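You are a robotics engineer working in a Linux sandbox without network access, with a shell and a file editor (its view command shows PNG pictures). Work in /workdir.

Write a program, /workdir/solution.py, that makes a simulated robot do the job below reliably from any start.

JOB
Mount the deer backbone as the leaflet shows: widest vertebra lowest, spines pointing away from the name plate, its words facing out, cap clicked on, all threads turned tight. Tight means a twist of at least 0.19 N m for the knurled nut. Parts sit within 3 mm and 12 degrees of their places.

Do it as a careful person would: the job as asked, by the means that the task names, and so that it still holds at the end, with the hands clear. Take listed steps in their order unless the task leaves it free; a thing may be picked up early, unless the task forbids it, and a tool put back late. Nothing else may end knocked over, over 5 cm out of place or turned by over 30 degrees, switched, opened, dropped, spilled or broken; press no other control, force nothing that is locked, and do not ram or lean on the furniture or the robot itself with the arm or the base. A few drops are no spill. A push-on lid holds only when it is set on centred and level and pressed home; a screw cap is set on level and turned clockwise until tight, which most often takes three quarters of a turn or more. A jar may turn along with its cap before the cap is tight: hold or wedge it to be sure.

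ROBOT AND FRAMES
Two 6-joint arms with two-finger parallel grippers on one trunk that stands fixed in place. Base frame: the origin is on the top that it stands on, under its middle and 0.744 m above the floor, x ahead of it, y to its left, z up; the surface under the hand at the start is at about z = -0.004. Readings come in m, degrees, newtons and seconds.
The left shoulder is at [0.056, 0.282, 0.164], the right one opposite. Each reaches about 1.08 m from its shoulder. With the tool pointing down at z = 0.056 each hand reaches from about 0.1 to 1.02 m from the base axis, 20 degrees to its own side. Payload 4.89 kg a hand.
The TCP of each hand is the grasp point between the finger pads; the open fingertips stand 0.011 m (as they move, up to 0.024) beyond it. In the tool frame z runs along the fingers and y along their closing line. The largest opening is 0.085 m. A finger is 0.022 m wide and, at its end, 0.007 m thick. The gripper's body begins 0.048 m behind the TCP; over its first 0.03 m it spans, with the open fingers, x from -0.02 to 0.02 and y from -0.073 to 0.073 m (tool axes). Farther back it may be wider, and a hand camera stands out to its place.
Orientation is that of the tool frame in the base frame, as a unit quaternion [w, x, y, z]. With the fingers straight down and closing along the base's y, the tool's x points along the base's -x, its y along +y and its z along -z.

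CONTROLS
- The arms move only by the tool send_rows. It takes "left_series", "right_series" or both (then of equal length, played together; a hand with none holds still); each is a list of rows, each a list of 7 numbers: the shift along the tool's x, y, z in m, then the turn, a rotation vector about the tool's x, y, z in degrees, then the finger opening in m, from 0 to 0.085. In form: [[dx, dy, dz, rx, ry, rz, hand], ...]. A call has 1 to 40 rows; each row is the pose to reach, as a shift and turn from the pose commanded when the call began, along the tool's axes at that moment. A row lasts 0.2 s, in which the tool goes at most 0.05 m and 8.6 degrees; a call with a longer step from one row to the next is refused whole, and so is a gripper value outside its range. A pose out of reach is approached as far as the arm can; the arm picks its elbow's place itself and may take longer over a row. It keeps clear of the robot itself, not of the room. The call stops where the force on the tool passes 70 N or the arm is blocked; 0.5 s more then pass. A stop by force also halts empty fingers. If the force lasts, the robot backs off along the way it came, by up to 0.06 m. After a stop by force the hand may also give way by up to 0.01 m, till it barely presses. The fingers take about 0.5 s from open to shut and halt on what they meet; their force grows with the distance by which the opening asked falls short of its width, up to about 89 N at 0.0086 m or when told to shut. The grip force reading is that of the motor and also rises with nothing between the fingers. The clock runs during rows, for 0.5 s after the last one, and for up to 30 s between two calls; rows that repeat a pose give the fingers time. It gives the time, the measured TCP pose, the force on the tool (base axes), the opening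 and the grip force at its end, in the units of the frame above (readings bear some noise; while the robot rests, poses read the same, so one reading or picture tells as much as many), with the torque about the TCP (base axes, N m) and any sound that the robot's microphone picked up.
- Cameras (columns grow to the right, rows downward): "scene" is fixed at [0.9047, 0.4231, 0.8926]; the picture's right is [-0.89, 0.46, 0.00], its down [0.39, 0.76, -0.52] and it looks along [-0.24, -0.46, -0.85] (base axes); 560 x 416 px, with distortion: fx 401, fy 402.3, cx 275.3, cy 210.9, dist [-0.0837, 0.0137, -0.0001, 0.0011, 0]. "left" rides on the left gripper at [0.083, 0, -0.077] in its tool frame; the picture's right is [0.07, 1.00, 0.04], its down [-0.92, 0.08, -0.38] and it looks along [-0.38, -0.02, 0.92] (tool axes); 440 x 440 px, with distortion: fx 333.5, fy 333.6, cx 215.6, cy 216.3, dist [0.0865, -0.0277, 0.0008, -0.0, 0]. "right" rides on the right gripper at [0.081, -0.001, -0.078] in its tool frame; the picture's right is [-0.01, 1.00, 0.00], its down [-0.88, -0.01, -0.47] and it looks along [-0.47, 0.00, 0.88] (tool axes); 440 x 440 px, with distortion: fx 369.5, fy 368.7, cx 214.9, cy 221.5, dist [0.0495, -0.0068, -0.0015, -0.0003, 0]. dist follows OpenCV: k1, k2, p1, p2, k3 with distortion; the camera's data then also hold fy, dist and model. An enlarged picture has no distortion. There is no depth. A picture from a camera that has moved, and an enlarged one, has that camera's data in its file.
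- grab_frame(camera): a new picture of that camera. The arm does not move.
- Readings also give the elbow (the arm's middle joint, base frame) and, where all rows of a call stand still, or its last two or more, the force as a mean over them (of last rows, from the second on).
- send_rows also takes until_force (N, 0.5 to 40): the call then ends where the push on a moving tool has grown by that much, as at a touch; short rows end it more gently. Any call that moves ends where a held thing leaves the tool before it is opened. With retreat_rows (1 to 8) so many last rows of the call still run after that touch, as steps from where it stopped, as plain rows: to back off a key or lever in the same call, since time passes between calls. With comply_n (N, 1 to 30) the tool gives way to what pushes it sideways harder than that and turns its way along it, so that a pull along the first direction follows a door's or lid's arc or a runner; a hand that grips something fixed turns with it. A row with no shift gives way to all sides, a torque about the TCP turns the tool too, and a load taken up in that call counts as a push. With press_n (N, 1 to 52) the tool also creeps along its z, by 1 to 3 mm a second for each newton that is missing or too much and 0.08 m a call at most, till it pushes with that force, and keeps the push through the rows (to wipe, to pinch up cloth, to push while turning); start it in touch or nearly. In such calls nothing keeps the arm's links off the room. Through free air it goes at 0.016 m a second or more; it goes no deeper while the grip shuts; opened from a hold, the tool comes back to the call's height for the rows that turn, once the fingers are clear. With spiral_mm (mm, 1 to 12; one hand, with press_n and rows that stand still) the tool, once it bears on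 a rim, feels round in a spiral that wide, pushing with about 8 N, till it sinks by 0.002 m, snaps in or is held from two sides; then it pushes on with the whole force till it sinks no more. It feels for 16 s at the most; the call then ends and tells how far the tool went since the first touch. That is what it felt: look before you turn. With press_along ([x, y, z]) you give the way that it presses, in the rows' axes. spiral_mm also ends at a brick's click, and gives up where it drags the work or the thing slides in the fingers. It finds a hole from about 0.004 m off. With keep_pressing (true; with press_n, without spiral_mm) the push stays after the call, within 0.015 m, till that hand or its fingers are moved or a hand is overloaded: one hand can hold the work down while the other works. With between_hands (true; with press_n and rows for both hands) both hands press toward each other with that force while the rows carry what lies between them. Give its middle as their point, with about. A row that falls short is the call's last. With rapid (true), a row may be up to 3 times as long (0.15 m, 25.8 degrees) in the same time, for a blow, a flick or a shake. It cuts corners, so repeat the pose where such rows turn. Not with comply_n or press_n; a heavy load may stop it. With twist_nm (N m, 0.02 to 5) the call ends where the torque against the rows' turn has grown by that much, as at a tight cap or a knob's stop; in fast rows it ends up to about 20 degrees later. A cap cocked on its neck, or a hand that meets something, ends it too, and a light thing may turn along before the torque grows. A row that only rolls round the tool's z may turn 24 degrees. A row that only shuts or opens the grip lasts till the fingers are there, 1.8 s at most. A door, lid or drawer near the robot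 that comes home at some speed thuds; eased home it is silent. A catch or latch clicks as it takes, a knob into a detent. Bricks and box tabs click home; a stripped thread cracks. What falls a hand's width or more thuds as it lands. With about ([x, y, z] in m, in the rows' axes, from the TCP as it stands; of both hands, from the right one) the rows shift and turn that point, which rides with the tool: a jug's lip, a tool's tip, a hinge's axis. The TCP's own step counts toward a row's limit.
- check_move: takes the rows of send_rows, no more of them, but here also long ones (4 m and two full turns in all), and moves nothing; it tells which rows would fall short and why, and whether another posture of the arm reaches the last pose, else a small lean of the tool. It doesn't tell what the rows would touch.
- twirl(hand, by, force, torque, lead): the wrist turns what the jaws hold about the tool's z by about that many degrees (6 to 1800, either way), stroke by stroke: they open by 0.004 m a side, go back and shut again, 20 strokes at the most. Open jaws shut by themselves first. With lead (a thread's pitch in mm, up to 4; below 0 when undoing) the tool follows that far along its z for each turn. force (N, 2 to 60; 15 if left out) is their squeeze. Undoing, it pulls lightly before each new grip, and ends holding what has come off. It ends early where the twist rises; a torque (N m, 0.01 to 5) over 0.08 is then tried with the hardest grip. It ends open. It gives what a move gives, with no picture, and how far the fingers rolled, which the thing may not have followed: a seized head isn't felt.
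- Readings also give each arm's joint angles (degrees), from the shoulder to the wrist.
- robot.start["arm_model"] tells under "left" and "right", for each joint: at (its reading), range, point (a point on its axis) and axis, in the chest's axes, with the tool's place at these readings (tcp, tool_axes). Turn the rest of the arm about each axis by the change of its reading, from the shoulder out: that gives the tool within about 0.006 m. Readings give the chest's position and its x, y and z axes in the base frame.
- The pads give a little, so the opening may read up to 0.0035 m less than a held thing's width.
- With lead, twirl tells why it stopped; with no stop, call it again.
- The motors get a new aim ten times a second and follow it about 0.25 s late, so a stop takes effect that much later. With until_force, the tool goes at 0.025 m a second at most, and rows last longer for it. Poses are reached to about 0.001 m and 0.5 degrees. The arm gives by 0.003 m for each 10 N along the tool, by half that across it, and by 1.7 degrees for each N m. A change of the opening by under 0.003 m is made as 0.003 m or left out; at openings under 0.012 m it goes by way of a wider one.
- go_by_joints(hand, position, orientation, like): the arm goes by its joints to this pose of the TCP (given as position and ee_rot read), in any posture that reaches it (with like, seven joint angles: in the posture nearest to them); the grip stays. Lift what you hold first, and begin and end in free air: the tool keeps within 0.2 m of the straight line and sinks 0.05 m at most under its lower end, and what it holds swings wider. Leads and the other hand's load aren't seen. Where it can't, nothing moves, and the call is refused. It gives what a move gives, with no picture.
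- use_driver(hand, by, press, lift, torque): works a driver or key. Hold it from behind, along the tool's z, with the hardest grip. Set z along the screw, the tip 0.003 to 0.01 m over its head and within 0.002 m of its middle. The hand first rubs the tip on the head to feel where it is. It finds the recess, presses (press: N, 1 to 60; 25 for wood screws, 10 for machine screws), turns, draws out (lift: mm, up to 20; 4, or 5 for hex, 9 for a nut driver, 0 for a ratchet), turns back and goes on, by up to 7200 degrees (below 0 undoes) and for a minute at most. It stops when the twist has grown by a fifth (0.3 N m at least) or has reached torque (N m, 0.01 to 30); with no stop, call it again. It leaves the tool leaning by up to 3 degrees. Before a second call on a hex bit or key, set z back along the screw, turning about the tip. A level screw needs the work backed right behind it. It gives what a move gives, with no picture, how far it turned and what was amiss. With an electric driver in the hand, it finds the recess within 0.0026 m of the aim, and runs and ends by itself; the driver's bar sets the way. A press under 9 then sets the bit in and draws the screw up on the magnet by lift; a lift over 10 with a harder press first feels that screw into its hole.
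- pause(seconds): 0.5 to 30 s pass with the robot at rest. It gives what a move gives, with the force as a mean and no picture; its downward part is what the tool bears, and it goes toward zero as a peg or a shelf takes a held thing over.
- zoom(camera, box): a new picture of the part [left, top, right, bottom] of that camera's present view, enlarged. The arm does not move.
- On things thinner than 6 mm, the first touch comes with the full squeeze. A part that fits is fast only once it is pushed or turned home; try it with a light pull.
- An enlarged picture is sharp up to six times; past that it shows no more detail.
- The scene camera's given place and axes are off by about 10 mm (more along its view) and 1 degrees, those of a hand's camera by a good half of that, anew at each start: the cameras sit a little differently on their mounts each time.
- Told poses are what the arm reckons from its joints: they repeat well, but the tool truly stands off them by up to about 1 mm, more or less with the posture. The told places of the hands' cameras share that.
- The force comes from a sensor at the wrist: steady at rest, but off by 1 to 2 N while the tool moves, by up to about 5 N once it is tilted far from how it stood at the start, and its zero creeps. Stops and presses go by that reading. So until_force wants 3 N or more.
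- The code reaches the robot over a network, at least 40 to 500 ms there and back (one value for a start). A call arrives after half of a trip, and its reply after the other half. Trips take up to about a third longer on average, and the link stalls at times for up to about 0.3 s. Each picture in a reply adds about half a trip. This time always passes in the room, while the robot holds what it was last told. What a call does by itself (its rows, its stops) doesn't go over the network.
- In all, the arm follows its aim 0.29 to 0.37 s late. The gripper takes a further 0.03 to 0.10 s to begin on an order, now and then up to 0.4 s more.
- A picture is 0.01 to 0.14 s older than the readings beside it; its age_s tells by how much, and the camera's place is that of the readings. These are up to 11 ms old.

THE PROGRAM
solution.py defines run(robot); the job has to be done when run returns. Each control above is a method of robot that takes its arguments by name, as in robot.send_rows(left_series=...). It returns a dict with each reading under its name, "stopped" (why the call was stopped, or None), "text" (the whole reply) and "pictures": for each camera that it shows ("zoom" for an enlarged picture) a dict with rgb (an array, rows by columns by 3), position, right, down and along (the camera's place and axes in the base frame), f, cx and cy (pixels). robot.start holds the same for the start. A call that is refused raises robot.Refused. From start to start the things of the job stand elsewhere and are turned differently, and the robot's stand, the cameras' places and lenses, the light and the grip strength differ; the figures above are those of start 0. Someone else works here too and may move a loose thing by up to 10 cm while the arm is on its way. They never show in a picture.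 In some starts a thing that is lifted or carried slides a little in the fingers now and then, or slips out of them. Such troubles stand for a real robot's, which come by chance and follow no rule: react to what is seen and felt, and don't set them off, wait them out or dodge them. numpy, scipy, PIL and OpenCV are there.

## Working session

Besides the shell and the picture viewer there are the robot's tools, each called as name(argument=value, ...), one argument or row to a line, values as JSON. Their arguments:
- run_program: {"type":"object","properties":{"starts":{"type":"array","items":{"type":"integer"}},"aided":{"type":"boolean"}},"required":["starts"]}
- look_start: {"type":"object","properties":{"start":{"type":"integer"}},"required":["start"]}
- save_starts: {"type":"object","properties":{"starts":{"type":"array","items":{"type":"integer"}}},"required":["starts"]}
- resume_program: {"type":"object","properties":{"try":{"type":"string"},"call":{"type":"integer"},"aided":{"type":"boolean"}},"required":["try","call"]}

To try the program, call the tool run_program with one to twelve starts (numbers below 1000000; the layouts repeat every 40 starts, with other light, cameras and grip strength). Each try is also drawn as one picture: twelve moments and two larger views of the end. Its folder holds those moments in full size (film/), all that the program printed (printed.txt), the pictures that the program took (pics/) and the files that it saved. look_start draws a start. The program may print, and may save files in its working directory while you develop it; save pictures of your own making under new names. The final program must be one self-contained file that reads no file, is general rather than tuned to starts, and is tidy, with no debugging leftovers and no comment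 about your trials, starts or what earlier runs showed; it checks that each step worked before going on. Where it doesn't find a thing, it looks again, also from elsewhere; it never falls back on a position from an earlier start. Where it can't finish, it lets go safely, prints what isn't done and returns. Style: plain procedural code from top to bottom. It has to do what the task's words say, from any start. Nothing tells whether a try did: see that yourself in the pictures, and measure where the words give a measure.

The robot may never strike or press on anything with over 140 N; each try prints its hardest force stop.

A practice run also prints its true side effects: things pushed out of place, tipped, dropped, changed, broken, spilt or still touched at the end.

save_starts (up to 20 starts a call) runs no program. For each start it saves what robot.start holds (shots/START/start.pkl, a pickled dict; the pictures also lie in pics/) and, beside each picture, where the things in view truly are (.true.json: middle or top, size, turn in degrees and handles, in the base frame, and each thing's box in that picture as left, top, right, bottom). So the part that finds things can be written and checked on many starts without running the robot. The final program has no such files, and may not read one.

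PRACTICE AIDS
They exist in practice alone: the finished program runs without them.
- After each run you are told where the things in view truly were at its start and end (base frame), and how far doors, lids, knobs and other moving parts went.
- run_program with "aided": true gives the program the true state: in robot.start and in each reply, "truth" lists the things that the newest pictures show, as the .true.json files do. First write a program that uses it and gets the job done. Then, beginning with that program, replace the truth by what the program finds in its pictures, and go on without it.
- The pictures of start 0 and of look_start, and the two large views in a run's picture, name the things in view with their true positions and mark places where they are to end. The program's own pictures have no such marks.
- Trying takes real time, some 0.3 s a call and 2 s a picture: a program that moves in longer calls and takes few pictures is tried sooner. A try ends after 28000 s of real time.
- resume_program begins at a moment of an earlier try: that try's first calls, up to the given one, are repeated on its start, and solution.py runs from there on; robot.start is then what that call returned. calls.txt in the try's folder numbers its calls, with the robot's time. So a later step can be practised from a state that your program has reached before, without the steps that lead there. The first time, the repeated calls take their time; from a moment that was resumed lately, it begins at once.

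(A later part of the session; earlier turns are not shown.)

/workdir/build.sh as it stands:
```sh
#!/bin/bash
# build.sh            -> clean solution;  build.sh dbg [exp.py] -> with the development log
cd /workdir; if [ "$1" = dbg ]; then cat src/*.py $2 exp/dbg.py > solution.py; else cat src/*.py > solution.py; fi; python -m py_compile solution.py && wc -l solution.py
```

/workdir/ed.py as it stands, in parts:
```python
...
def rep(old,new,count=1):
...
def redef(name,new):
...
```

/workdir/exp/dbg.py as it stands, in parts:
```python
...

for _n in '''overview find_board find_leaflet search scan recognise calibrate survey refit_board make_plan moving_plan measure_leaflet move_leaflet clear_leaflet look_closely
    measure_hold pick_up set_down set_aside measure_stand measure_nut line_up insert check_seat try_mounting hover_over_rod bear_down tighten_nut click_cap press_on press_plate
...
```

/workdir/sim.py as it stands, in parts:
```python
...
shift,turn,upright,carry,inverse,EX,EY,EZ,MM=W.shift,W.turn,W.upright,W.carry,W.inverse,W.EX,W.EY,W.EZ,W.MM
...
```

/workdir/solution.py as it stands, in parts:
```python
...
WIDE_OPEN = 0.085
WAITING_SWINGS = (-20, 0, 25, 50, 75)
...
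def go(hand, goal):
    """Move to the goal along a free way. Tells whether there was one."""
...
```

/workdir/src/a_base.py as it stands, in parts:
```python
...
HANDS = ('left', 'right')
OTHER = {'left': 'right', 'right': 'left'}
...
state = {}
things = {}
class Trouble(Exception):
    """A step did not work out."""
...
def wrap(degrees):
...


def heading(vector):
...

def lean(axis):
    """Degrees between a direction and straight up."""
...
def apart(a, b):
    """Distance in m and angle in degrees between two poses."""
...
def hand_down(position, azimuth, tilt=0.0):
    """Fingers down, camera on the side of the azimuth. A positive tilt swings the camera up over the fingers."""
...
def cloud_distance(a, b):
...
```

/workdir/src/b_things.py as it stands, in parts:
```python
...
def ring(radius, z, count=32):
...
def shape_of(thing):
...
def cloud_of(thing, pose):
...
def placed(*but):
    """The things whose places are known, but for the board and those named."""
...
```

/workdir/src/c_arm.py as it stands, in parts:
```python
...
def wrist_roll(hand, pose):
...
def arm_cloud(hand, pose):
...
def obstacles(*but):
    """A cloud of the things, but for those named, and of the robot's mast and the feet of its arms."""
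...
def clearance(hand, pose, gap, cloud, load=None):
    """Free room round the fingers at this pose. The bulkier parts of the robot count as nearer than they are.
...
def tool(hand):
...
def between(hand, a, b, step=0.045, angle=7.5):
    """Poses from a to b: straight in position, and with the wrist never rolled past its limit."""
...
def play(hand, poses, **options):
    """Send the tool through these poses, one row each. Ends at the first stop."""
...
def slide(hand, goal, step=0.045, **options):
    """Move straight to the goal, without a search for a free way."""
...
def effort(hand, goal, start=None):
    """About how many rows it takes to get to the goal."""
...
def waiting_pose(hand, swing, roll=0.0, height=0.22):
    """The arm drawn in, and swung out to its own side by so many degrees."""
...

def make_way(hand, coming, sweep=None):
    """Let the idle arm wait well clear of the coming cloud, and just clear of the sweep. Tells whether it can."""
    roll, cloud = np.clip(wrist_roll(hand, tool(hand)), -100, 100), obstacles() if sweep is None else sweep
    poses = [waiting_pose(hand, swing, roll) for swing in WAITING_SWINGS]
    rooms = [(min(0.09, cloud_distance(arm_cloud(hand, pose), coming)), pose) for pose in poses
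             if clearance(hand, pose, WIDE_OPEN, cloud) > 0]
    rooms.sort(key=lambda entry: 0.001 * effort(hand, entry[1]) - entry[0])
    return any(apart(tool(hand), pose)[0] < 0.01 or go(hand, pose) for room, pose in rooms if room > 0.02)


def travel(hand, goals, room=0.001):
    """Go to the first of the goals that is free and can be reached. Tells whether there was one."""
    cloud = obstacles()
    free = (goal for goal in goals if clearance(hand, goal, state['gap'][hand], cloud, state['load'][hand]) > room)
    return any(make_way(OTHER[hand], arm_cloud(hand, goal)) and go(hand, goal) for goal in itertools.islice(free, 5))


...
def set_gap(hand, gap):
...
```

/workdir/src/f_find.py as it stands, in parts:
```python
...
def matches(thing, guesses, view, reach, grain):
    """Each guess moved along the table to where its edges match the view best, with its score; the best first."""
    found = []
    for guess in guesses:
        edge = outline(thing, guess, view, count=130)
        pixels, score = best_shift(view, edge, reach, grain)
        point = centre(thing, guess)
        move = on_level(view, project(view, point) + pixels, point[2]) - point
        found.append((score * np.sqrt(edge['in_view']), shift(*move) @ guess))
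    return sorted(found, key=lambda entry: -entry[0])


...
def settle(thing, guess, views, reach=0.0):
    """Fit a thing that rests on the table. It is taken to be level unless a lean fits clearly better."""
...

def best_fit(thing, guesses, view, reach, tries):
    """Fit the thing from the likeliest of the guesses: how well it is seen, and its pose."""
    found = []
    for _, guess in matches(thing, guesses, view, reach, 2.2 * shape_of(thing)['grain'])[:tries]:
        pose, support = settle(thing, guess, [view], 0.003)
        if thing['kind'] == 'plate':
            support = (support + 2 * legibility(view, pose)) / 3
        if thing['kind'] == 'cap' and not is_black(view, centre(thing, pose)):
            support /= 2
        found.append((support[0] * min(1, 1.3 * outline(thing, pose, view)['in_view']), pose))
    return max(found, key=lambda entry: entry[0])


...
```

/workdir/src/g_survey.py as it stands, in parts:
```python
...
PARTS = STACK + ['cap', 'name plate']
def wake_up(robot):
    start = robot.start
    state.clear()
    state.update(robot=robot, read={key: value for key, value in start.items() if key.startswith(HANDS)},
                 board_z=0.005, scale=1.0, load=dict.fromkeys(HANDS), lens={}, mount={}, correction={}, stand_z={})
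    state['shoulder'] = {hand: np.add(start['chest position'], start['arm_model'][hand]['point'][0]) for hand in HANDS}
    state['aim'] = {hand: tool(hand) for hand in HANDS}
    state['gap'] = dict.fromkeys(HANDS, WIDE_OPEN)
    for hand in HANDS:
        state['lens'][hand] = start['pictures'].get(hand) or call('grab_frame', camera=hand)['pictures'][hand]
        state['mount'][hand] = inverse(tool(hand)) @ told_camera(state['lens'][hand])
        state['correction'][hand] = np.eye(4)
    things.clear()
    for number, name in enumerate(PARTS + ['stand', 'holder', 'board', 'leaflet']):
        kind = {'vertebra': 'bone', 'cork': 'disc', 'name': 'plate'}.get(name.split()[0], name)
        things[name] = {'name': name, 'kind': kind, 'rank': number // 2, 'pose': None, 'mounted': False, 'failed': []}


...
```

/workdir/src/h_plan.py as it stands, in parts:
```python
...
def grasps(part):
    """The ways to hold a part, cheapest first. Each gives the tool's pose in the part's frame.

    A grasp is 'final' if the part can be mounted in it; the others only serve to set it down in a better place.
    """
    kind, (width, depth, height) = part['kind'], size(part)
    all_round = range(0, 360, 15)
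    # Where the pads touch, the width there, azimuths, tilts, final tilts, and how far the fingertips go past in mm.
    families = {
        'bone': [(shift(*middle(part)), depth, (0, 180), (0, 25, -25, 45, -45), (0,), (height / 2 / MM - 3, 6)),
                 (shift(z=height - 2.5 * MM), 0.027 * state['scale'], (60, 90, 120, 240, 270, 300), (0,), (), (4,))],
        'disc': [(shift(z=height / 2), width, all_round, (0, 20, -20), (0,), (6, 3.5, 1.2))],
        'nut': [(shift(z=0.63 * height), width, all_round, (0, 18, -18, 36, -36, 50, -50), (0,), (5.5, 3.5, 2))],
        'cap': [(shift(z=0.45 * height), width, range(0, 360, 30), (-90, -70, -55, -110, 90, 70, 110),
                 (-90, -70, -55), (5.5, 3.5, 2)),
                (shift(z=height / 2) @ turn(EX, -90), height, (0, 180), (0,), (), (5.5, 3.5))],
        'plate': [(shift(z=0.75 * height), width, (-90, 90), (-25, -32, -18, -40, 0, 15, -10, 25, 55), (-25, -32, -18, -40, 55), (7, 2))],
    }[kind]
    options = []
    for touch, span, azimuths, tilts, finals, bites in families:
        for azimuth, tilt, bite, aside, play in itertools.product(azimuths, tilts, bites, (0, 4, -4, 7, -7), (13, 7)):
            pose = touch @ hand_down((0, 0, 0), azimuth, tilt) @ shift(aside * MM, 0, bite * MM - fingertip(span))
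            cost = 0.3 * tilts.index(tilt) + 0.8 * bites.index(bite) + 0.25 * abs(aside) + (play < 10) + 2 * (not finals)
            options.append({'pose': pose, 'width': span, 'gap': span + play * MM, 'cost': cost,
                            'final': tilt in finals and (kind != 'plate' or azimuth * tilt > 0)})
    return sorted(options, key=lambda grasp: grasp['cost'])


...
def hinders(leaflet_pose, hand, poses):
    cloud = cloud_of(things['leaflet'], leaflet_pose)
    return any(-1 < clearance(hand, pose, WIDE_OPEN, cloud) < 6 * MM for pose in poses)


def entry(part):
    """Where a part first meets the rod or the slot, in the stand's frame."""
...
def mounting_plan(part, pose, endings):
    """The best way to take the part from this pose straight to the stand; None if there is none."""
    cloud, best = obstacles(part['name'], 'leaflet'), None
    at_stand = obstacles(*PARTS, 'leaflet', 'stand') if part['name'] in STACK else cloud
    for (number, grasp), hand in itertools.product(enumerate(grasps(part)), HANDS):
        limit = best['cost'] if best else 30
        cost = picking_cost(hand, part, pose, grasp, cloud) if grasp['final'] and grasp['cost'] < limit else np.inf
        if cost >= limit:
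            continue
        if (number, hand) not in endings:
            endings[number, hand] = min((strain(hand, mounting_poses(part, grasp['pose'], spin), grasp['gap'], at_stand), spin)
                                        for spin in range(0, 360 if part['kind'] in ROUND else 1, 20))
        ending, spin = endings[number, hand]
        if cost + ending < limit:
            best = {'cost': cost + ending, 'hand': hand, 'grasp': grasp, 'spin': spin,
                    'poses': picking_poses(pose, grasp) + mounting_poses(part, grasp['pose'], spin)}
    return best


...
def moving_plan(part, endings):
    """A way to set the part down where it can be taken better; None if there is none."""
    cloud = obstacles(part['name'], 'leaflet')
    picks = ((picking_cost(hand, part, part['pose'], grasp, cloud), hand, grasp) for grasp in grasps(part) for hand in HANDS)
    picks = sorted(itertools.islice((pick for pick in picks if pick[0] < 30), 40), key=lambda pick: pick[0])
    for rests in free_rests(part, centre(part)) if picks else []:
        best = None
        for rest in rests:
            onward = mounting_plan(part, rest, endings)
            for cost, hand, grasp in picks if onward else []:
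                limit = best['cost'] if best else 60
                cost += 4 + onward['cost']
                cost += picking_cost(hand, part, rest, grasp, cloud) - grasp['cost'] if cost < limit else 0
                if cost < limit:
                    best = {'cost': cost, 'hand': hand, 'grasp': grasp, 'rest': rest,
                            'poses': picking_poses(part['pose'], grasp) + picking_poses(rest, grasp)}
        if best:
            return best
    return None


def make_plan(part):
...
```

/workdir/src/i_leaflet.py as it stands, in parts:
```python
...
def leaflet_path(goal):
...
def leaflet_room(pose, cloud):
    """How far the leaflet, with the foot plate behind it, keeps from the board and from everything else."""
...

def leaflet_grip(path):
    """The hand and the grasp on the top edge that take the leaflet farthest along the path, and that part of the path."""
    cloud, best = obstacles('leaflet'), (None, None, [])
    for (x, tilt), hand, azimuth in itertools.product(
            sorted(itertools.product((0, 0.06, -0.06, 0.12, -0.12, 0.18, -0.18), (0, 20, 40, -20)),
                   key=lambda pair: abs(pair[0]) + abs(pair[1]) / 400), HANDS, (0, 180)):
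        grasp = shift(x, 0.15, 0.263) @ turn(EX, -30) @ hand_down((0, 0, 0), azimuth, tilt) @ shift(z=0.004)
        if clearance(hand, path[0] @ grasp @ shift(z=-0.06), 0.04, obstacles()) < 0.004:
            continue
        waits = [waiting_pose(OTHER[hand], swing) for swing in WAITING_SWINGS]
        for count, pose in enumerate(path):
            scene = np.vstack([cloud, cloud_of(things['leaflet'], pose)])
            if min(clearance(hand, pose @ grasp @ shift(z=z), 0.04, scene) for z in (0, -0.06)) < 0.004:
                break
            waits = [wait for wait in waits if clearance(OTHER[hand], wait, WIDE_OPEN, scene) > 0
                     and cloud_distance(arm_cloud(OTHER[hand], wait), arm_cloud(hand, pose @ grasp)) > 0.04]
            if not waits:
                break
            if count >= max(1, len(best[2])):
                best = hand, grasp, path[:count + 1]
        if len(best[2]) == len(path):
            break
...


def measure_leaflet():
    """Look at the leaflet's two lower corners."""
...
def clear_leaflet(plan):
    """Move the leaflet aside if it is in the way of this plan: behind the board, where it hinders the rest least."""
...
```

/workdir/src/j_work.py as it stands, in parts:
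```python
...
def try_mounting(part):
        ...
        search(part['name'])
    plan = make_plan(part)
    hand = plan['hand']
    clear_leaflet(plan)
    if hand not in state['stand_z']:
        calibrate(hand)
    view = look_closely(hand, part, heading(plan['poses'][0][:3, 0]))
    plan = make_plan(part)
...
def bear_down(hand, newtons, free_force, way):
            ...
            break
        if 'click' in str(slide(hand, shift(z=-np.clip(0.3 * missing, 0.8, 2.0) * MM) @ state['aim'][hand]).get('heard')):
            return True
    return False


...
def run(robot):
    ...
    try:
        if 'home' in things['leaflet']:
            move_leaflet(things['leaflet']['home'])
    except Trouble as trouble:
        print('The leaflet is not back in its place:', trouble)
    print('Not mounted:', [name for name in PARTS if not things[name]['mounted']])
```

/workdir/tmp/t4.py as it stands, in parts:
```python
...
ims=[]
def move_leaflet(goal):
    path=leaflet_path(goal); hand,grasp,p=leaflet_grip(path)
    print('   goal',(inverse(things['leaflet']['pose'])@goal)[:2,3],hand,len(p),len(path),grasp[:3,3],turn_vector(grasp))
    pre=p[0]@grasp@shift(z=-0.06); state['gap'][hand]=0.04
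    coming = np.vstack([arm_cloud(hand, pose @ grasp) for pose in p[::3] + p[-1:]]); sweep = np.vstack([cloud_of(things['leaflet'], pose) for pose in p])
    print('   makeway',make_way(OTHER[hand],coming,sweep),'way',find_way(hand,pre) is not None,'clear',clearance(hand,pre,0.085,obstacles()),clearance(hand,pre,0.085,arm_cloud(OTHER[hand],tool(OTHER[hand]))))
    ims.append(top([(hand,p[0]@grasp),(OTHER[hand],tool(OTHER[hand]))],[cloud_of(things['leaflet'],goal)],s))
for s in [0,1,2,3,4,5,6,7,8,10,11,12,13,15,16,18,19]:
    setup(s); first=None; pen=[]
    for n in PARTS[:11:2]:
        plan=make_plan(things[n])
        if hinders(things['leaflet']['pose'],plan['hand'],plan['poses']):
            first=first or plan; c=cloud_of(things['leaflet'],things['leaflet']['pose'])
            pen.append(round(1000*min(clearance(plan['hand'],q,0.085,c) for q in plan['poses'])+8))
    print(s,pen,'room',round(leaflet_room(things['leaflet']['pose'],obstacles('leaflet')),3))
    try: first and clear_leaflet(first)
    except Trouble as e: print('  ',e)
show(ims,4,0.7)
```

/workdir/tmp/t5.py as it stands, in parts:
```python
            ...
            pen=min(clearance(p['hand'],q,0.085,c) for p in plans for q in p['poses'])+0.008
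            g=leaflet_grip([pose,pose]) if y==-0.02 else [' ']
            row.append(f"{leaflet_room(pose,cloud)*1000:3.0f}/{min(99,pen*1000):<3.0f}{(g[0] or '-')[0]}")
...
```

```bash
cd /workdir
python - <<'E'
from ed import *
rep("(60, 90, 120, 240, 270, 300), (0,), (), (4,))],","(60, 90, 120, 240, 270, 300),\n                  (0, 20, -20, 40, -40), (), (4, 1))],")
rep("""    cloud, best = obstacles(part['name'], 'leaflet'), None
    at_stand = obstacles(*PARTS, 'leaflet', 'stand') if""","""    cloud, best = obstacles(part['name'], *part['movable']), None
    at_stand = obstacles(*PARTS, *part['movable'], 'stand') if""")
rep("cloud = obstacles(part['name'], 'leaflet')\n    picks","cloud = obstacles(part['name'], *part['movable'])\n    picks")
rep("'pose': None, 'mounted': False, 'failed': []}","'pose': None, 'mounted': False,\n                        'failed': [], 'movable': ['leaflet']}")
redef('clear_leaflet','''
def leaflet_refuge(plan):
    """A place behind the board where the leaflet is out of this plan's way and hinders the rest least; else None."""
    leaflet, board, cloud = things['leaflet'], things['board']['pose'], obstacles('leaflet')
    later = [mounting_plan(part, part['pose'], {}) for part in placed() if part['name'] in PARTS and not part['mounted']]
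    yaw = heading(leaflet['home'][:3, 0])
    yaws = yaw, yaw + wrap(2 * (heading(board[:3, 0]) - yaw)) / 2
    least, options = min(0.01, leaflet_room(leaflet['pose'], cloud) - 2 * MM), []
    for x, y, yaw in itertools.product(np.arange(-0.2, 0.29, 0.04), (-0.06, -0.04, -0.02, 0, 0.02), yaws):
        pose = upright(carry(upright(leaflet['home'][:3, 3], yaws[1]), [x, y, 0]), yaw)
        if (leaflet_room(pose, cloud) > 0.012 and not hinders(pose, plan['hand'], plan['poses'])
                and all(leaflet_room(step, cloud) > least for step in leaflet_path(pose))):
            nearby = [pose @ shift(*offset) for offset in ring(0.015, 0, 4)]
            hindrance = [np.mean([hinders(near, each['hand'], each['poses']) for near in nearby]) for each in [plan] + later if each]
            if hindrance[0] < 0.3:
                options.append((3 * hindrance[0] + sum(hindrance) + apart(pose, leaflet['pose'])[0], pose))
    for _, pose in sorted(options, key=lambda option: option[0])[:8]:
        if leaflet_grip(leaflet_path(pose)):
            return pose
    return None
''')
redef('leaflet_grip','''
def leaflet_grip(path):
    """A hand and a grasp on the top edge that can take the leaflet along the path; None if there are none."""
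    rest = obstacles('leaflet')
    scenes = [np.vstack([rest, cloud_of(things['leaflet'], pose)]) for pose in path]
    holds = sorted(itertools.product((0, 0.06, -0.06, 0.12, -0.12, 0.18, -0.18), (0, 20, 40, -20)),
                   key=lambda hold: abs(hold[0]) + abs(hold[1]) / 400)
    for room, (x, tilt), hand, azimuth in itertools.product((0.012, 0.004), holds, HANDS, (0, 180)):
        grasp = shift(x, 0.15, 0.263) @ turn(EX, -30) @ hand_down((0, 0, 0), azimuth, tilt) @ shift(z=0.004)
        poses = [pose @ grasp for pose in path] + [pose @ grasp @ shift(z=-0.05) for pose in (path[0], path[-1])]
        if all(clearance(hand, pose, 0.04, scene) > room for pose, scene in zip(poses, scenes + [scenes[0], scenes[-1]])):
            coming = np.vstack([arm_cloud(hand, pose) for pose in poses])
            if waiting_places(OTHER[hand], coming, np.vstack(scenes)):
                return hand, grasp, coming, np.vstack(scenes)
    return None
''')
redef('make_way','''
def waiting_places(hand, coming, cloud):
    """Where the idle arm can wait clear of the cloud, and well clear of the coming one; the best first."""
    roll = np.clip(wrist_roll(hand, tool(hand)), -100, 100)
    poses = [waiting_pose(hand, swing, roll) for swing in WAITING_SWINGS]
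    rooms = [(min(0.09, cloud_distance(arm_cloud(hand, pose), coming)), pose) for pose in poses
             if clearance(hand, pose, WIDE_OPEN, cloud) > -4 * MM]
    rooms.sort(key=lambda entry: 0.001 * effort(hand, entry[1]) - entry[0])
    return [pose for room, pose in rooms if room > 0.025]


def make_way(hand, coming, cloud):
    """Take the idle arm out of the way of the coming cloud. Tells whether that could be done."""
    return any(apart(tool(hand), pose)[0] < 0.01 or go(hand, pose) for pose in waiting_places(hand, coming, cloud))
''')
rep("make_way(OTHER[hand], arm_cloud(hand, goal)) and","make_way(OTHER[hand], arm_cloud(hand, goal), cloud) and")
redef('move_leaflet','''
def move_leaflet(goal):
    """Slide the leaflet to the goal by its top edge."""
    leaflet = things['leaflet']
    path = leaflet_path(goal)
    grip = leaflet_grip(path)
    if grip is None:
        raise Trouble('no hand can take the leaflet')
    hand, grasp, coming, sweep = grip
    state['gap'][hand] = 0.04
    if not (make_way(OTHER[hand], coming, sweep) and go(hand, path[0] @ grasp @ shift(z=-0.05))):
        raise Trouble('there is no free way to the leaflet')
    try:
        if slide(hand, path[0] @ grasp, 0.005, until_force=4)['stopped']:
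            raise Trouble('the fingers met something on their way to the leaflet')
        set_gap(hand, 0.0)
        way = [state['aim'][hand]] + [shift(z=3 * MM) @ pose @ grasp for pose in path] + [path[-1] @ grasp]
        play(hand, [pose for a, b in itertools.pairwise(way) for pose in between(hand, a, b, 0.013)])
        pose = tool(hand) @ inverse(grasp)
        leaflet['pose'] = upright([*pose[:2, 3], goal[2, 3]], heading(pose[:3, 0]))
    finally:
        set_gap(hand, 0.04)
        slide(hand, state['aim'][hand] @ shift(z=-0.05), 0.02)
        measure_leaflet()
''')
rep("""    plan = make_plan(part)
    hand = plan['hand']
    clear_leaflet(plan)
""","""    plan = make_plan(part)
    hand = plan['hand']
    if hinders(things['leaflet']['pose'], hand, plan['poses']):
        refuge = leaflet_refuge(plan)
        return part['movable'].clear() if refuge is None else move_leaflet(refuge)
""")
rep("""        if 'home' in things['leaflet']:
            move_leaflet(things['leaflet']['home'])""","""        if 'home' in things['leaflet']:
            measure_leaflet()
            if apart(things['leaflet']['pose'], things['leaflet']['home'])[0] > 0.02:
                move_leaflet(things['leaflet']['home'])""")
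rep("-1 < clearance(hand, pose, WIDE_OPEN, cloud) < 6 * MM","-1 < clearance(hand, pose, 0.06, cloud) < 1.5 * MM")
s=open('exp/dbg.py').read().replace('clear_leaflet','leaflet_refuge'); open('exp/dbg.py','w').write(s)
E
cat > all.sh <<'E'
#!/bin/bash
# all.sh starts... : oracle mock on two cores
cd /workdir; export OMP_NUM_THREADS=1
printf '%s\n' "$@" | xargs -P2 -I{} sh -c 'OR=${OR-1} python sim.py {} > tmp/out{}.txt 2>&1'
for s in "$@"; do grep -v '^t ' tmp/out$s.txt | grep -v 'Not mounted: \[\]' | uniq -c | cut -c1-170; done
E
chmod +x all.sh; ./all.sh 0 1 2 3 4 5 6 7
```

```text
      1   SIM leaflet at [0.06 0.03]
      1   SIM leaflet at [0.   0.06]
      1 START 0 sim time 753 calls 320 pics 176 cpu 32.1 on 14 leaflet [0.   0.06]
      2   SIM released bone from 0.0
      1 Trying again: there is no free way for the arm
      1   SIM released bone from -0.0
      1 Trying again: there is no free way for the arm
      1   SIM released bone from -0.0
      1 Trying again: there is no free way for the arm
      1   SIM released bone from 0.0
      1 Trying again: there is no free way for the arm
      1   SIM released bone from 0.0
      1 Trying again: there is no free way for the arm
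      1 Giving up: there is no free way for the arm
      1 Not mounted: ['vertebra 1', 'cork disc 1', 'vertebra 2', 'cork disc 2', 'vertebra 3', 'cork disc 3', 'vertebra 4', 'cork disc 4', 'vertebra 5', 'cork disc 5', 've
      1 START 1 sim time 253 calls 100 pics 60 cpu 18.5 on 0 leaflet [0. 0.]
      1   SIM leaflet at [0.06 0.03]
      1   SIM released plate from -0.0
      1   SIM leaflet at [0.   0.02]
      1 START 2 sim time 815 calls 341 pics 180 cpu 50.5 on 14 leaflet [0.   0.02]
      1   SIM leaflet at [0.06 3.56]
      1   SIM leaflet at [0.   0.03]
      1 START 3 sim time 777 calls 327 pics 176 cpu 48.4 on 14 leaflet [0.   0.03]
      1   SIM leaflet at [0.06 0.06]
      1   SIM leaflet at [0.   0.01]
      1 START 4 sim time 762 calls 325 pics 177 cpu 50.8 on 14 leaflet [0.   0.01]
      1   SIM leaflet at [0.08 0.03]
      1   SIM released plate from 0.0
      1   SIM leaflet at [0. 0.]
      1 START 5 sim time 789 calls 336 pics 178 cpu 37.6 on 14 leaflet [0. 0.]
      2   SIM released bone from 0.0
      1 Trying again: there is no free way for the arm
      1   SIM released bone from 0.0
      1 Trying again: there is no free way for the arm
      2   SIM released bone from 0.0
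      8 Trying again: there is no free way for the arm
      1 Giving up: there is no free way for the arm
      1 Not mounted: ['cork disc 3', 'vertebra 4', 'cork disc 4', 'vertebra 5', 'cork disc 5', 'vertebra 6', 'nut', 'cap', 'name plate']
      1 START 6 sim time 455 calls 185 pics 117 cpu 35.0 on 5 leaflet [0. 0.]
      1 Trying again: the stand could not be measured
      1   SIM leaflet at [0.12 5.53]
      1   SIM leaflet at [0. 0.]
      1 START 7 sim time 755 calls 319 pics 180 cpu 53.9 on 14 leaflet [0. 0.]
```

```bash
cd /workdir && python - <<'E'
from ed import *
rep("""    found = []
    for _, guess in matches(thing, guesses, view, reach, 2.2 * shape_of(thing)['grain'])[:tries]:
        pose, support = settle(thing, guess, [view], 0.003)
""","""    found, ranked = [], [guess for _, guess in matches(thing, guesses, view, reach, 2.2 * shape_of(thing)['grain'])]
    level = [number for number, guess in enumerate(ranked) if not is_askew(guess)]
    for number in {*range(tries), *level[:1]}:
        pose, support = settle(thing, ranked[number], [view], 0.003)
        support -= 0.03 * is_askew(pose)
""")
rep('''def best_fit(''','''def is_askew(pose):
    return 5 < lean(pose[:3, 2]) % 90 < 85


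def best_fit(''')
rep("""        if 'click' in str(slide(hand, shift(z=-np.clip(0.3 * missing, 0.8, 2.0) * MM) @ state['aim'][hand]).get('heard')):
            return True""","""        aim = shift(z=-np.clip(GIVE * missing, 0.8 * MM, 2 * MM)) @ state['aim'][hand]
        heard, state['aim'][hand] = slide(hand, aim).get('heard'), aim
        if 'click' in str(heard):
            return True""")
E
./build.sh dbg; (./all.sh 8 9 10 11 12 13 14 15 16 18 19 > tmp/all.txt 2>&1 &)
```

```text
1935 solution.py
```

run_program(
  starts=[0,2,3,4,7,13],
  aided=true,
)

```text
start 0: the program ran to its end; ended at 1808 s after 1414 calls; force stops 1, the hardest at 104 N; side effects: none; picture: runs/016_start0/film.png
truly, at the start (base frame, m): slate specimen stand middle [0.494, -0.058, 0.131], turned -166.0 degrees; loin vertebra middle [0.609, -0.375, 0.019], turned 121.0 degrees; cork disc middle [0.585, 0.167, 0.015], turned 105.0 degrees; loin vertebra middle [0.707, -0.226, 0.019], turned 108.0 degrees; cork disc middle [0.57, 0.23, 0.015], turned 111.0 degrees; loin vertebra middle [0.512, -0.251, 0.018], turned -163.0 degrees; cork disc middle [0.558, 0.292, 0.015], turned 118.0 degrees; loin vertebra middle [0.687, -0.443, 0.018], turned -63.0 degrees; cork disc middle [0.518, 0.152, 0.015], turned 113.0 degrees; loin vertebra middle [0.647, 0.023, 0.017], turned -45.0 degrees; cork disc middle [0.509, 0.216, 0.015], turned -83.0 degrees; loin vertebra middle [0.393, 0.023, 0.017], turned 158.0 degrees; name plate middle [0.619, 0.08, 0.02], turned -74.0 degrees; knurled nut middle [0.417, 0.126, 0.012], turned -91.0 degrees; acorn cap middle [0.436, 0.294, 0.012], turned 168.0 degrees; backbone project board middle [0.532, -0.071, 0.005],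 turned 103.0 degrees
truly, at the end (base frame, m): slate specimen stand middle [0.492, -0.058, 0.131], turned -171.0 degrees; loin vertebra middle [0.494, -0.073, 0.051], turned -171.0 degrees; cork disc middle [0.492, -0.059, 0.069], turned 83.0 degrees; loin vertebra middle [0.494, -0.073, 0.086], turned -172.0 degrees; cork disc middle [0.492, -0.059, 0.2], turned 78.0 degrees; loin vertebra middle [0.494, -0.073, 0.12], turned -173.0 degrees; cork disc middle [0.492, -0.058, 0.103], turned 75.0 degrees; loin vertebra middle [0.494, -0.074, 0.152], turned -174.0 degrees; cork disc middle [0.493, -0.059, 0.136], turned 77.0 degrees; loin vertebra middle [0.495, -0.075, 0.184], turned -170.0 degrees; cork disc middle [0.492, -0.059, 0.169], turned -130.0 degrees; loin vertebra middle [0.495, -0.075, 0.215], turned -171.0 degrees; name plate middle [0.619, 0.08, 0.02], turned -74.0 degrees; knurled nut middle [0.492, -0.058, 0.234], turned -138.0 degrees; acorn cap middle [0.492, -0.058, 0.257], turned 174.0 degrees; backbone leaflet middle [0.222, -0.166, 0.128], turned 105.0 degrees
Trying again: stopped in row 6 (right hand): the held thing left the tool; the commanded pose is now the measured one
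Trying again: stopped in row 4 (left hand): the force on the tool passed its limit at 104 N (the readings are from after the stop); the commanded pose is now the measured one
Trying again: not found: cap
Trying again: not found: cap
Trying again: not found: cap
Trying again: not found: cap
Trying again: not found: cap
Trying again: not found: cap
Giving up: not found: cap
Not mounted: ['cap', 'name plate']
t 1807.6 calls 1414 views 852 cpu 564

start 2: the program ran to its end; ended at 526 s after 356 calls; force stops 0; side effects: none; picture: runs/016_start2/film.png
truly, at the start (base frame, m): slate specimen stand middle [0.505, 0.045, 0.124], turned -35.0 degrees; loin vertebra middle [0.467, -0.384, 0.014], turned -82.0 degrees; cork disc middle [0.631, 0.131, 0.01], turned -116.0 degrees; loin vertebra middle [0.581, -0.356, 0.014], turned -171.0 degrees; cork disc middle [0.643, 0.191, 0.01], turned -87.0 degrees; loin vertebra middle [0.417, -0.249, 0.013], turned -81.0 degrees; cork disc middle [0.647, 0.251, 0.01], turned 110.0 degrees; loin vertebra middle [0.595, -0.485, 0.013], turned -75.0 degrees; cork disc middle [0.568, 0.137, 0.01], turned 76.0 degrees; loin vertebra middle [0.313, -0.336, 0.012], turned 76.0 degrees; cork disc middle [0.571, 0.197, 0.01], turned -88.0 degrees; loin vertebra middle [0.605, -0.119, 0.012], turned 69.0 degrees; name plate middle [0.637, 0.041, 0.015], turned -89.0 degrees; knurled nut middle [0.52, 0.135, 0.007], turned -5.0 degrees; acorn cap middle [0.599, 0.312, 0.007], turned -21.0 degrees; backbone project board middle [0.498, -0.074, 0.0], turned 82.0 degrees
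truly, at the end (base frame, m): slate specimen stand middle [0.505, 0.045, 0.124], turned -35.0 degrees; loin vertebra middle [0.514, 0.057, 0.045], turned -37.0 degrees; cork disc middle [0.505, 0.045, 0.129], turned -131.0 degrees; loin vertebra middle [0.514, 0.057, 0.079], turned -38.0 degrees; cork disc middle [0.505, 0.045, 0.161], turned -107.0 degrees; loin vertebra middle [0.513, 0.058, 0.112], turned -33.0 degrees; cork disc middle [0.505, 0.045, 0.096], turned 76.0 degrees; loin vertebra middle [0.514, 0.058, 0.145], turned -35.0 degrees; cork disc middle [0.568, 0.137, 0.01], turned 76.0 degrees; loin vertebra middle [0.514, 0.058, 0.176], turned -35.0 degrees; cork disc middle [0.505, 0.046, 0.062], turned -108.0 degrees; loin vertebra middle [0.605, -0.119, 0.012], turned 69.0 degrees; name plate middle [0.637, 0.041, 0.015], turned -89.0 degrees; knurled nut middle [0.52, 0.135, 0.007], turned -5.0 degrees; acorn cap middle [0.599, 0.312, 0.007], turned -21.0 degrees
Trying again: no hand can take the cork disc 5 where it lies
Trying again: no hand can take the cork disc 5 where it lies
Trying again: no hand can take the cork disc 5 where it lies
Trying again: no hand can take the cork disc 5 where it lies
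Trying again: no hand can take the cork disc 5 where it lies
Trying again: no hand can take the cork disc 5 where it lies
Trying again: no hand can take the cork disc 5 where it lies
Giving up: no hand can take the cork disc 5 where it lies
Not mounted: ['cork disc 5', 'vertebra 6', 'nut', 'cap', 'name plate']
t 525.9 calls 356 views 144 cpu 125

start 3: the program ran to its end; ended at 1012 s after 681 calls; force stops 0; side effects: none; picture: runs/016_start3/film.png
truly, at the start (base frame, m): slate specimen stand middle [0.529, -0.02, 0.128], turned -36.0 degrees; loin vertebra middle [0.493, -0.312, 0.018], turned 99.0 degrees; cork disc middle [0.609, 0.2, 0.014], turned 89.0 degrees; loin vertebra middle [0.593, -0.22, 0.017], turned 130.0 degrees; cork disc middle [0.611, 0.264, 0.014], turned 100.0 degrees; loin vertebra middle [0.516, -0.199, 0.017], turned -12.0 degrees; cork disc middle [0.611, 0.333, 0.014], turned 69.0 degrees; loin vertebra middle [0.602, -0.336, 0.016], turned -106.0 degrees; cork disc middle [0.539, 0.2, 0.014], turned 88.0 degrees; loin vertebra middle [0.359, -0.36, 0.016], turned 34.0 degrees; cork disc middle [0.542, 0.267, 0.014], turned -100.0 degrees; loin vertebra middle [0.464, 0.196, 0.015], turned 20.0 degrees; name plate middle [0.592, 0.114, 0.019], turned -104.0 degrees; knurled nut middle [0.653, 0.406, 0.001], turned -97.0 degrees; acorn cap middle [0.458, 0.3, 0.01], turned 28.0 degrees; backbone project board middle [0.497, -0.016, 0.003], turned 89.0 degrees
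truly, at the end (base frame, m): slate specimen stand middle [0.528, -0.018, 0.128], turned -48.0 degrees; loin vertebra middle [0.538, -0.008, 0.049], turned -48.0 degrees; cork disc middle [0.528, -0.018, 0.197], turned 56.0 degrees; loin vertebra middle [0.539, -0.008, 0.083], turned -49.0 degrees; cork disc middle [0.528, -0.017, 0.134], turned 66.0 degrees; loin vertebra middle [0.539, -0.008, 0.117], turned -49.0 degrees; cork disc middle [0.527, -0.018, 0.166], turned 17.0 degrees; loin vertebra middle [0.539, -0.007, 0.15], turned -49.0 degrees; cork disc middle [0.527, -0.018, 0.101], turned 46.0 degrees; loin vertebra middle [0.54, -0.007, 0.181], turned -50.0 degrees; cork disc middle [0.527, -0.018, 0.066], turned -144.0 degrees; loin vertebra middle [0.541, -0.007, 0.212], turned -52.0 degrees; name plate middle [0.592, 0.114, 0.019], turned -104.0 degrees; knurled nut middle [0.528, -0.018, 0.231], turned -38.0 degrees; acorn cap middle [0.458, 0.3, 0.01], turned 28.0 degrees; backbone leaflet middle [0.177, -0.061, 0.127], turned 93.0 degrees
Trying again: the vertebra 3 is not where it was
Trying again: the nut is not where it was
Trying again: the fingers met something on their way to the nut
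Trying again: no hand can take the cap where it lies
Trying again: no hand can take the cap where it lies
Trying again: no hand can take the cap where it lies
Trying again: no hand can take the cap where it lies
Trying again: no hand can take the cap where it lies
Trying again: no hand can take the cap where it lies
Trying again: no hand can take the cap where it lies
Giving up: no hand can take the cap where it lies
Not mounted: ['cap', 'name plate']
t 1011.3 calls 681 views 245 cpu 159

start 4: the program ran to its end; ended at 971 s after 608 calls; force stops 0; side effects: none; picture: runs/016_start4/film.png
truly, at the start (base frame, m): slate specimen stand middle [0.47, -0.07, 0.123], turned 103.0 degrees; loin vertebra middle [0.54, -0.424, 0.014], turned 50.0 degrees; cork disc middle [0.576, 0.169, 0.01], turned 93.0 degrees; loin vertebra middle [0.618, -0.178, 0.014], turned 132.0 degrees; cork disc middle [0.573, 0.235, 0.01], turned 113.0 degrees; loin vertebra middle [0.367, -0.181, 0.013], turned 27.0 degrees; cork disc middle [0.57, 0.294, 0.01], turned 93.0 degrees; loin vertebra middle [0.648, -0.407, 0.009], turned 72.0 degrees; cork disc middle [0.506, 0.165, 0.01], turned 97.0 degrees; loin vertebra middle [0.448, -0.311, 0.012], turned 7.0 degrees; cork disc middle [0.505, 0.226, 0.01], turned -68.0 degrees; loin vertebra middle [0.613, 0.012, 0.012], turned 27.0 degrees; name plate middle [0.58, 0.073, 0.016], turned -87.0 degrees; knurled nut middle [0.431, 0.13, 0.006], turned -163.0 degrees; acorn cap middle [0.511, 0.336, 0.007], turned -80.0 degrees; backbone project board middle [0.48, -0.052, 0.0], turned 93.0 degrees
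truly, at the end (base frame, m): slate specimen stand middle [0.46, -0.082, 0.123], turned 109.0 degrees; loin vertebra middle [0.446, -0.086, 0.045], turned 109.0 degrees; cork disc middle [0.459, -0.082, 0.16], turned 81.0 degrees; loin vertebra middle [0.446, -0.087, 0.079], turned 108.0 degrees; cork disc middle [0.46, -0.082, 0.128], turned 80.0 degrees; loin vertebra middle [0.446, -0.086, 0.112], turned 107.0 degrees; cork disc middle [0.46, -0.082, 0.191], turned 60.0 degrees; loin vertebra middle [0.445, -0.086, 0.144], turned 109.0 degrees; cork disc middle [0.459, -0.082, 0.062], turned 84.0 degrees; loin vertebra middle [0.445, -0.087, 0.175], turned 109.0 degrees; cork disc middle [0.46, -0.081, 0.096], turned -102.0 degrees; loin vertebra middle [0.445, -0.087, 0.206], turned 108.0 degrees; name plate middle [0.58, 0.073, 0.016], turned -87.0 degrees; knurled nut middle [0.46, -0.082, 0.224], turned -22.0 degrees; acorn cap middle [0.46, -0.082, 0.247], turned 130.0 degrees; backbone leaflet middle [0.166, -0.053, 0.124], turned 95.0 degrees
Trying again: the arm fell short of its goal
Trying again: the arm fell short of its goal
Trying again: the arm fell short of its goal
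Giving up: the arm fell short of its goal
Not mounted: ['name plate']
t 971.0 calls 608 views 201 cpu 133

start 7: the program ran to its end; ended at 977 s after 656 calls; force stops 0; side effects: none; picture: runs/016_start7/film.png
truly, at the start (base frame, m): slate specimen stand middle [0.386, -0.17, 0.134], turned 79.0 degrees; loin vertebra middle [0.382, -0.567, 0.023], turned 128.0 degrees; cork disc middle [0.609, 0.015, 0.019], turned 84.0 degrees; loin vertebra middle [0.619, -0.418, 0.023], turned -178.0 degrees; cork disc middle [0.614, 0.081, 0.019], turned -76.0 degrees; loin vertebra middle [0.399, -0.389, 0.022], turned 92.0 degrees; cork disc middle [0.616, 0.144, 0.019], turned 92.0 degrees; loin vertebra middle [0.586, -0.59, 0.022], turned -155.0 degrees; cork disc middle [0.546, 0.017, 0.019], turned -69.0 degrees; loin vertebra middle [0.632, -0.249, 0.021], turned -141.0 degrees; cork disc middle [0.545, 0.085, 0.019], turned -67.0 degrees; loin vertebra middle [0.354, -0.29, 0.021], turned 129.0 degrees; name plate middle [0.626, -0.065, 0.024], turned -78.0 degrees; knurled nut middle [0.632, -0.138, 0.015], turned -1.0 degrees; acorn cap middle [0.489, 0.14, 0.016], turned -67.0 degrees; backbone leaflet middle [0.188, -0.088, 0.132], turned 80.0 degrees
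truly, at the end (base frame, m): slate specimen stand middle [0.385, -0.173, 0.134], turned 75.0 degrees; loin vertebra middle [0.371, -0.169, 0.054], turned 75.0 degrees; cork disc middle [0.385, -0.173, 0.172], turned 59.0 degrees; loin vertebra middle [0.371, -0.169, 0.089], turned 74.0 degrees; cork disc middle [0.385, -0.173, 0.139], turned -109.0 degrees; loin vertebra middle [0.37, -0.169, 0.123], turned 76.0 degrees; cork disc middle [0.385, -0.173, 0.072], turned 49.0 degrees; loin vertebra middle [0.37, -0.168, 0.155], turned 74.0 degrees; cork disc middle [0.385, -0.173, 0.203], turned -100.0 degrees; loin vertebra middle [0.37, -0.168, 0.187], turned 73.0 degrees; cork disc middle [0.385, -0.172, 0.106], turned -90.0 degrees; loin vertebra middle [0.369, -0.168, 0.218], turned 72.0 degrees; name plate middle [0.627, -0.065, 0.024], turned -78.0 degrees; knurled nut middle [0.385, -0.173, 0.237], turned -18.0 degrees; acorn cap middle [0.385, -0.173, 0.26], turned 113.0 degrees; backbone leaflet middle [0.187, -0.089, 0.132], turned 80.0 degrees
Trying again: the stand could not be measured
Trying again: the arm fell short of its goal
Trying again: the arm fell short of its goal
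Giving up: the arm fell short of its goal
Not mounted: ['name plate']
t 976.9 calls 656 views 199 cpu 127

start 13: the program ran to its end; ended at 1167 s after 701 calls; force stops 0; side effects: none; picture: runs/016_start13/film.png
truly, at the start (base frame, m): slate specimen stand middle [0.428, 0.086, 0.129], turned -53.0 degrees; loin vertebra middle [0.497, -0.436, 0.018], turned 126.0 degrees; cork disc middle [0.6, 0.132, 0.014], turned 109.0 degrees; loin vertebra middle [0.647, -0.042, 0.018], turned 97.0 degrees; cork disc middle [0.601, 0.199, 0.014], turned -76.0 degrees; loin vertebra middle [0.471, -0.176, 0.017], turned -54.0 degrees; cork disc middle [0.598, 0.263, 0.014], turned 105.0 degrees; loin vertebra middle [0.683, -0.429, 0.013], turned 50.0 degrees; cork disc middle [0.538, 0.129, 0.014], turned -79.0 degrees; loin vertebra middle [0.376, -0.265, 0.016], turned 88.0 degrees; cork disc middle [0.533, 0.191, 0.014], turned -106.0 degrees; loin vertebra middle [0.638, -0.238, 0.016], turned 61.0 degrees; name plate middle [0.625, 0.042, 0.019], turned -88.0 degrees; knurled nut middle [0.614, -0.136, 0.011], turned -46.0 degrees; acorn cap middle [0.525, 0.331, 0.002], turned 164.0 degrees; backbone project board middle [0.508, -0.091, 0.004], turned 93.0 degrees
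truly, at the end (base frame, m): slate specimen stand middle [0.429, 0.087, 0.129], turned -54.0 degrees; loin vertebra middle [0.44, 0.095, 0.05], turned -55.0 degrees; cork disc middle [0.428, 0.087, 0.166], turned 96.0 degrees; loin vertebra middle [0.441, 0.096, 0.084], turned -55.0 degrees; cork disc middle [0.428, 0.087, 0.067], turned -83.0 degrees; loin vertebra middle [0.441, 0.096, 0.118], turned -55.0 degrees; cork disc middle [0.428, 0.086, 0.198], turned 74.0 degrees; loin vertebra middle [0.441, 0.096, 0.15], turned -55.0 degrees; cork disc middle [0.428, 0.086, 0.134], turned -88.0 degrees; loin vertebra middle [0.441, 0.096, 0.182], turned -55.0 degrees; cork disc middle [0.429, 0.087, 0.101], turned -112.0 degrees; loin vertebra middle [0.442, 0.096, 0.213], turned -55.0 degrees; name plate middle [0.625, 0.042, 0.019], turned -88.0 degrees; knurled nut middle [0.429, 0.087, 0.232], turned -89.0 degrees; acorn cap middle [0.429, 0.087, 0.254], turned 147.0 degrees; backbone leaflet middle [0.189, -0.016, 0.128], turned 96.0 degrees
Trying again: the vertebra 5 is not where it was
Trying again: the nut is not where it was
Giving up: it did not work out
The leaflet is not back in its place: the arm fell short of its goal
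Not mounted: ['name plate']
t 1166.5 calls 701 views 232 cpu 146
```

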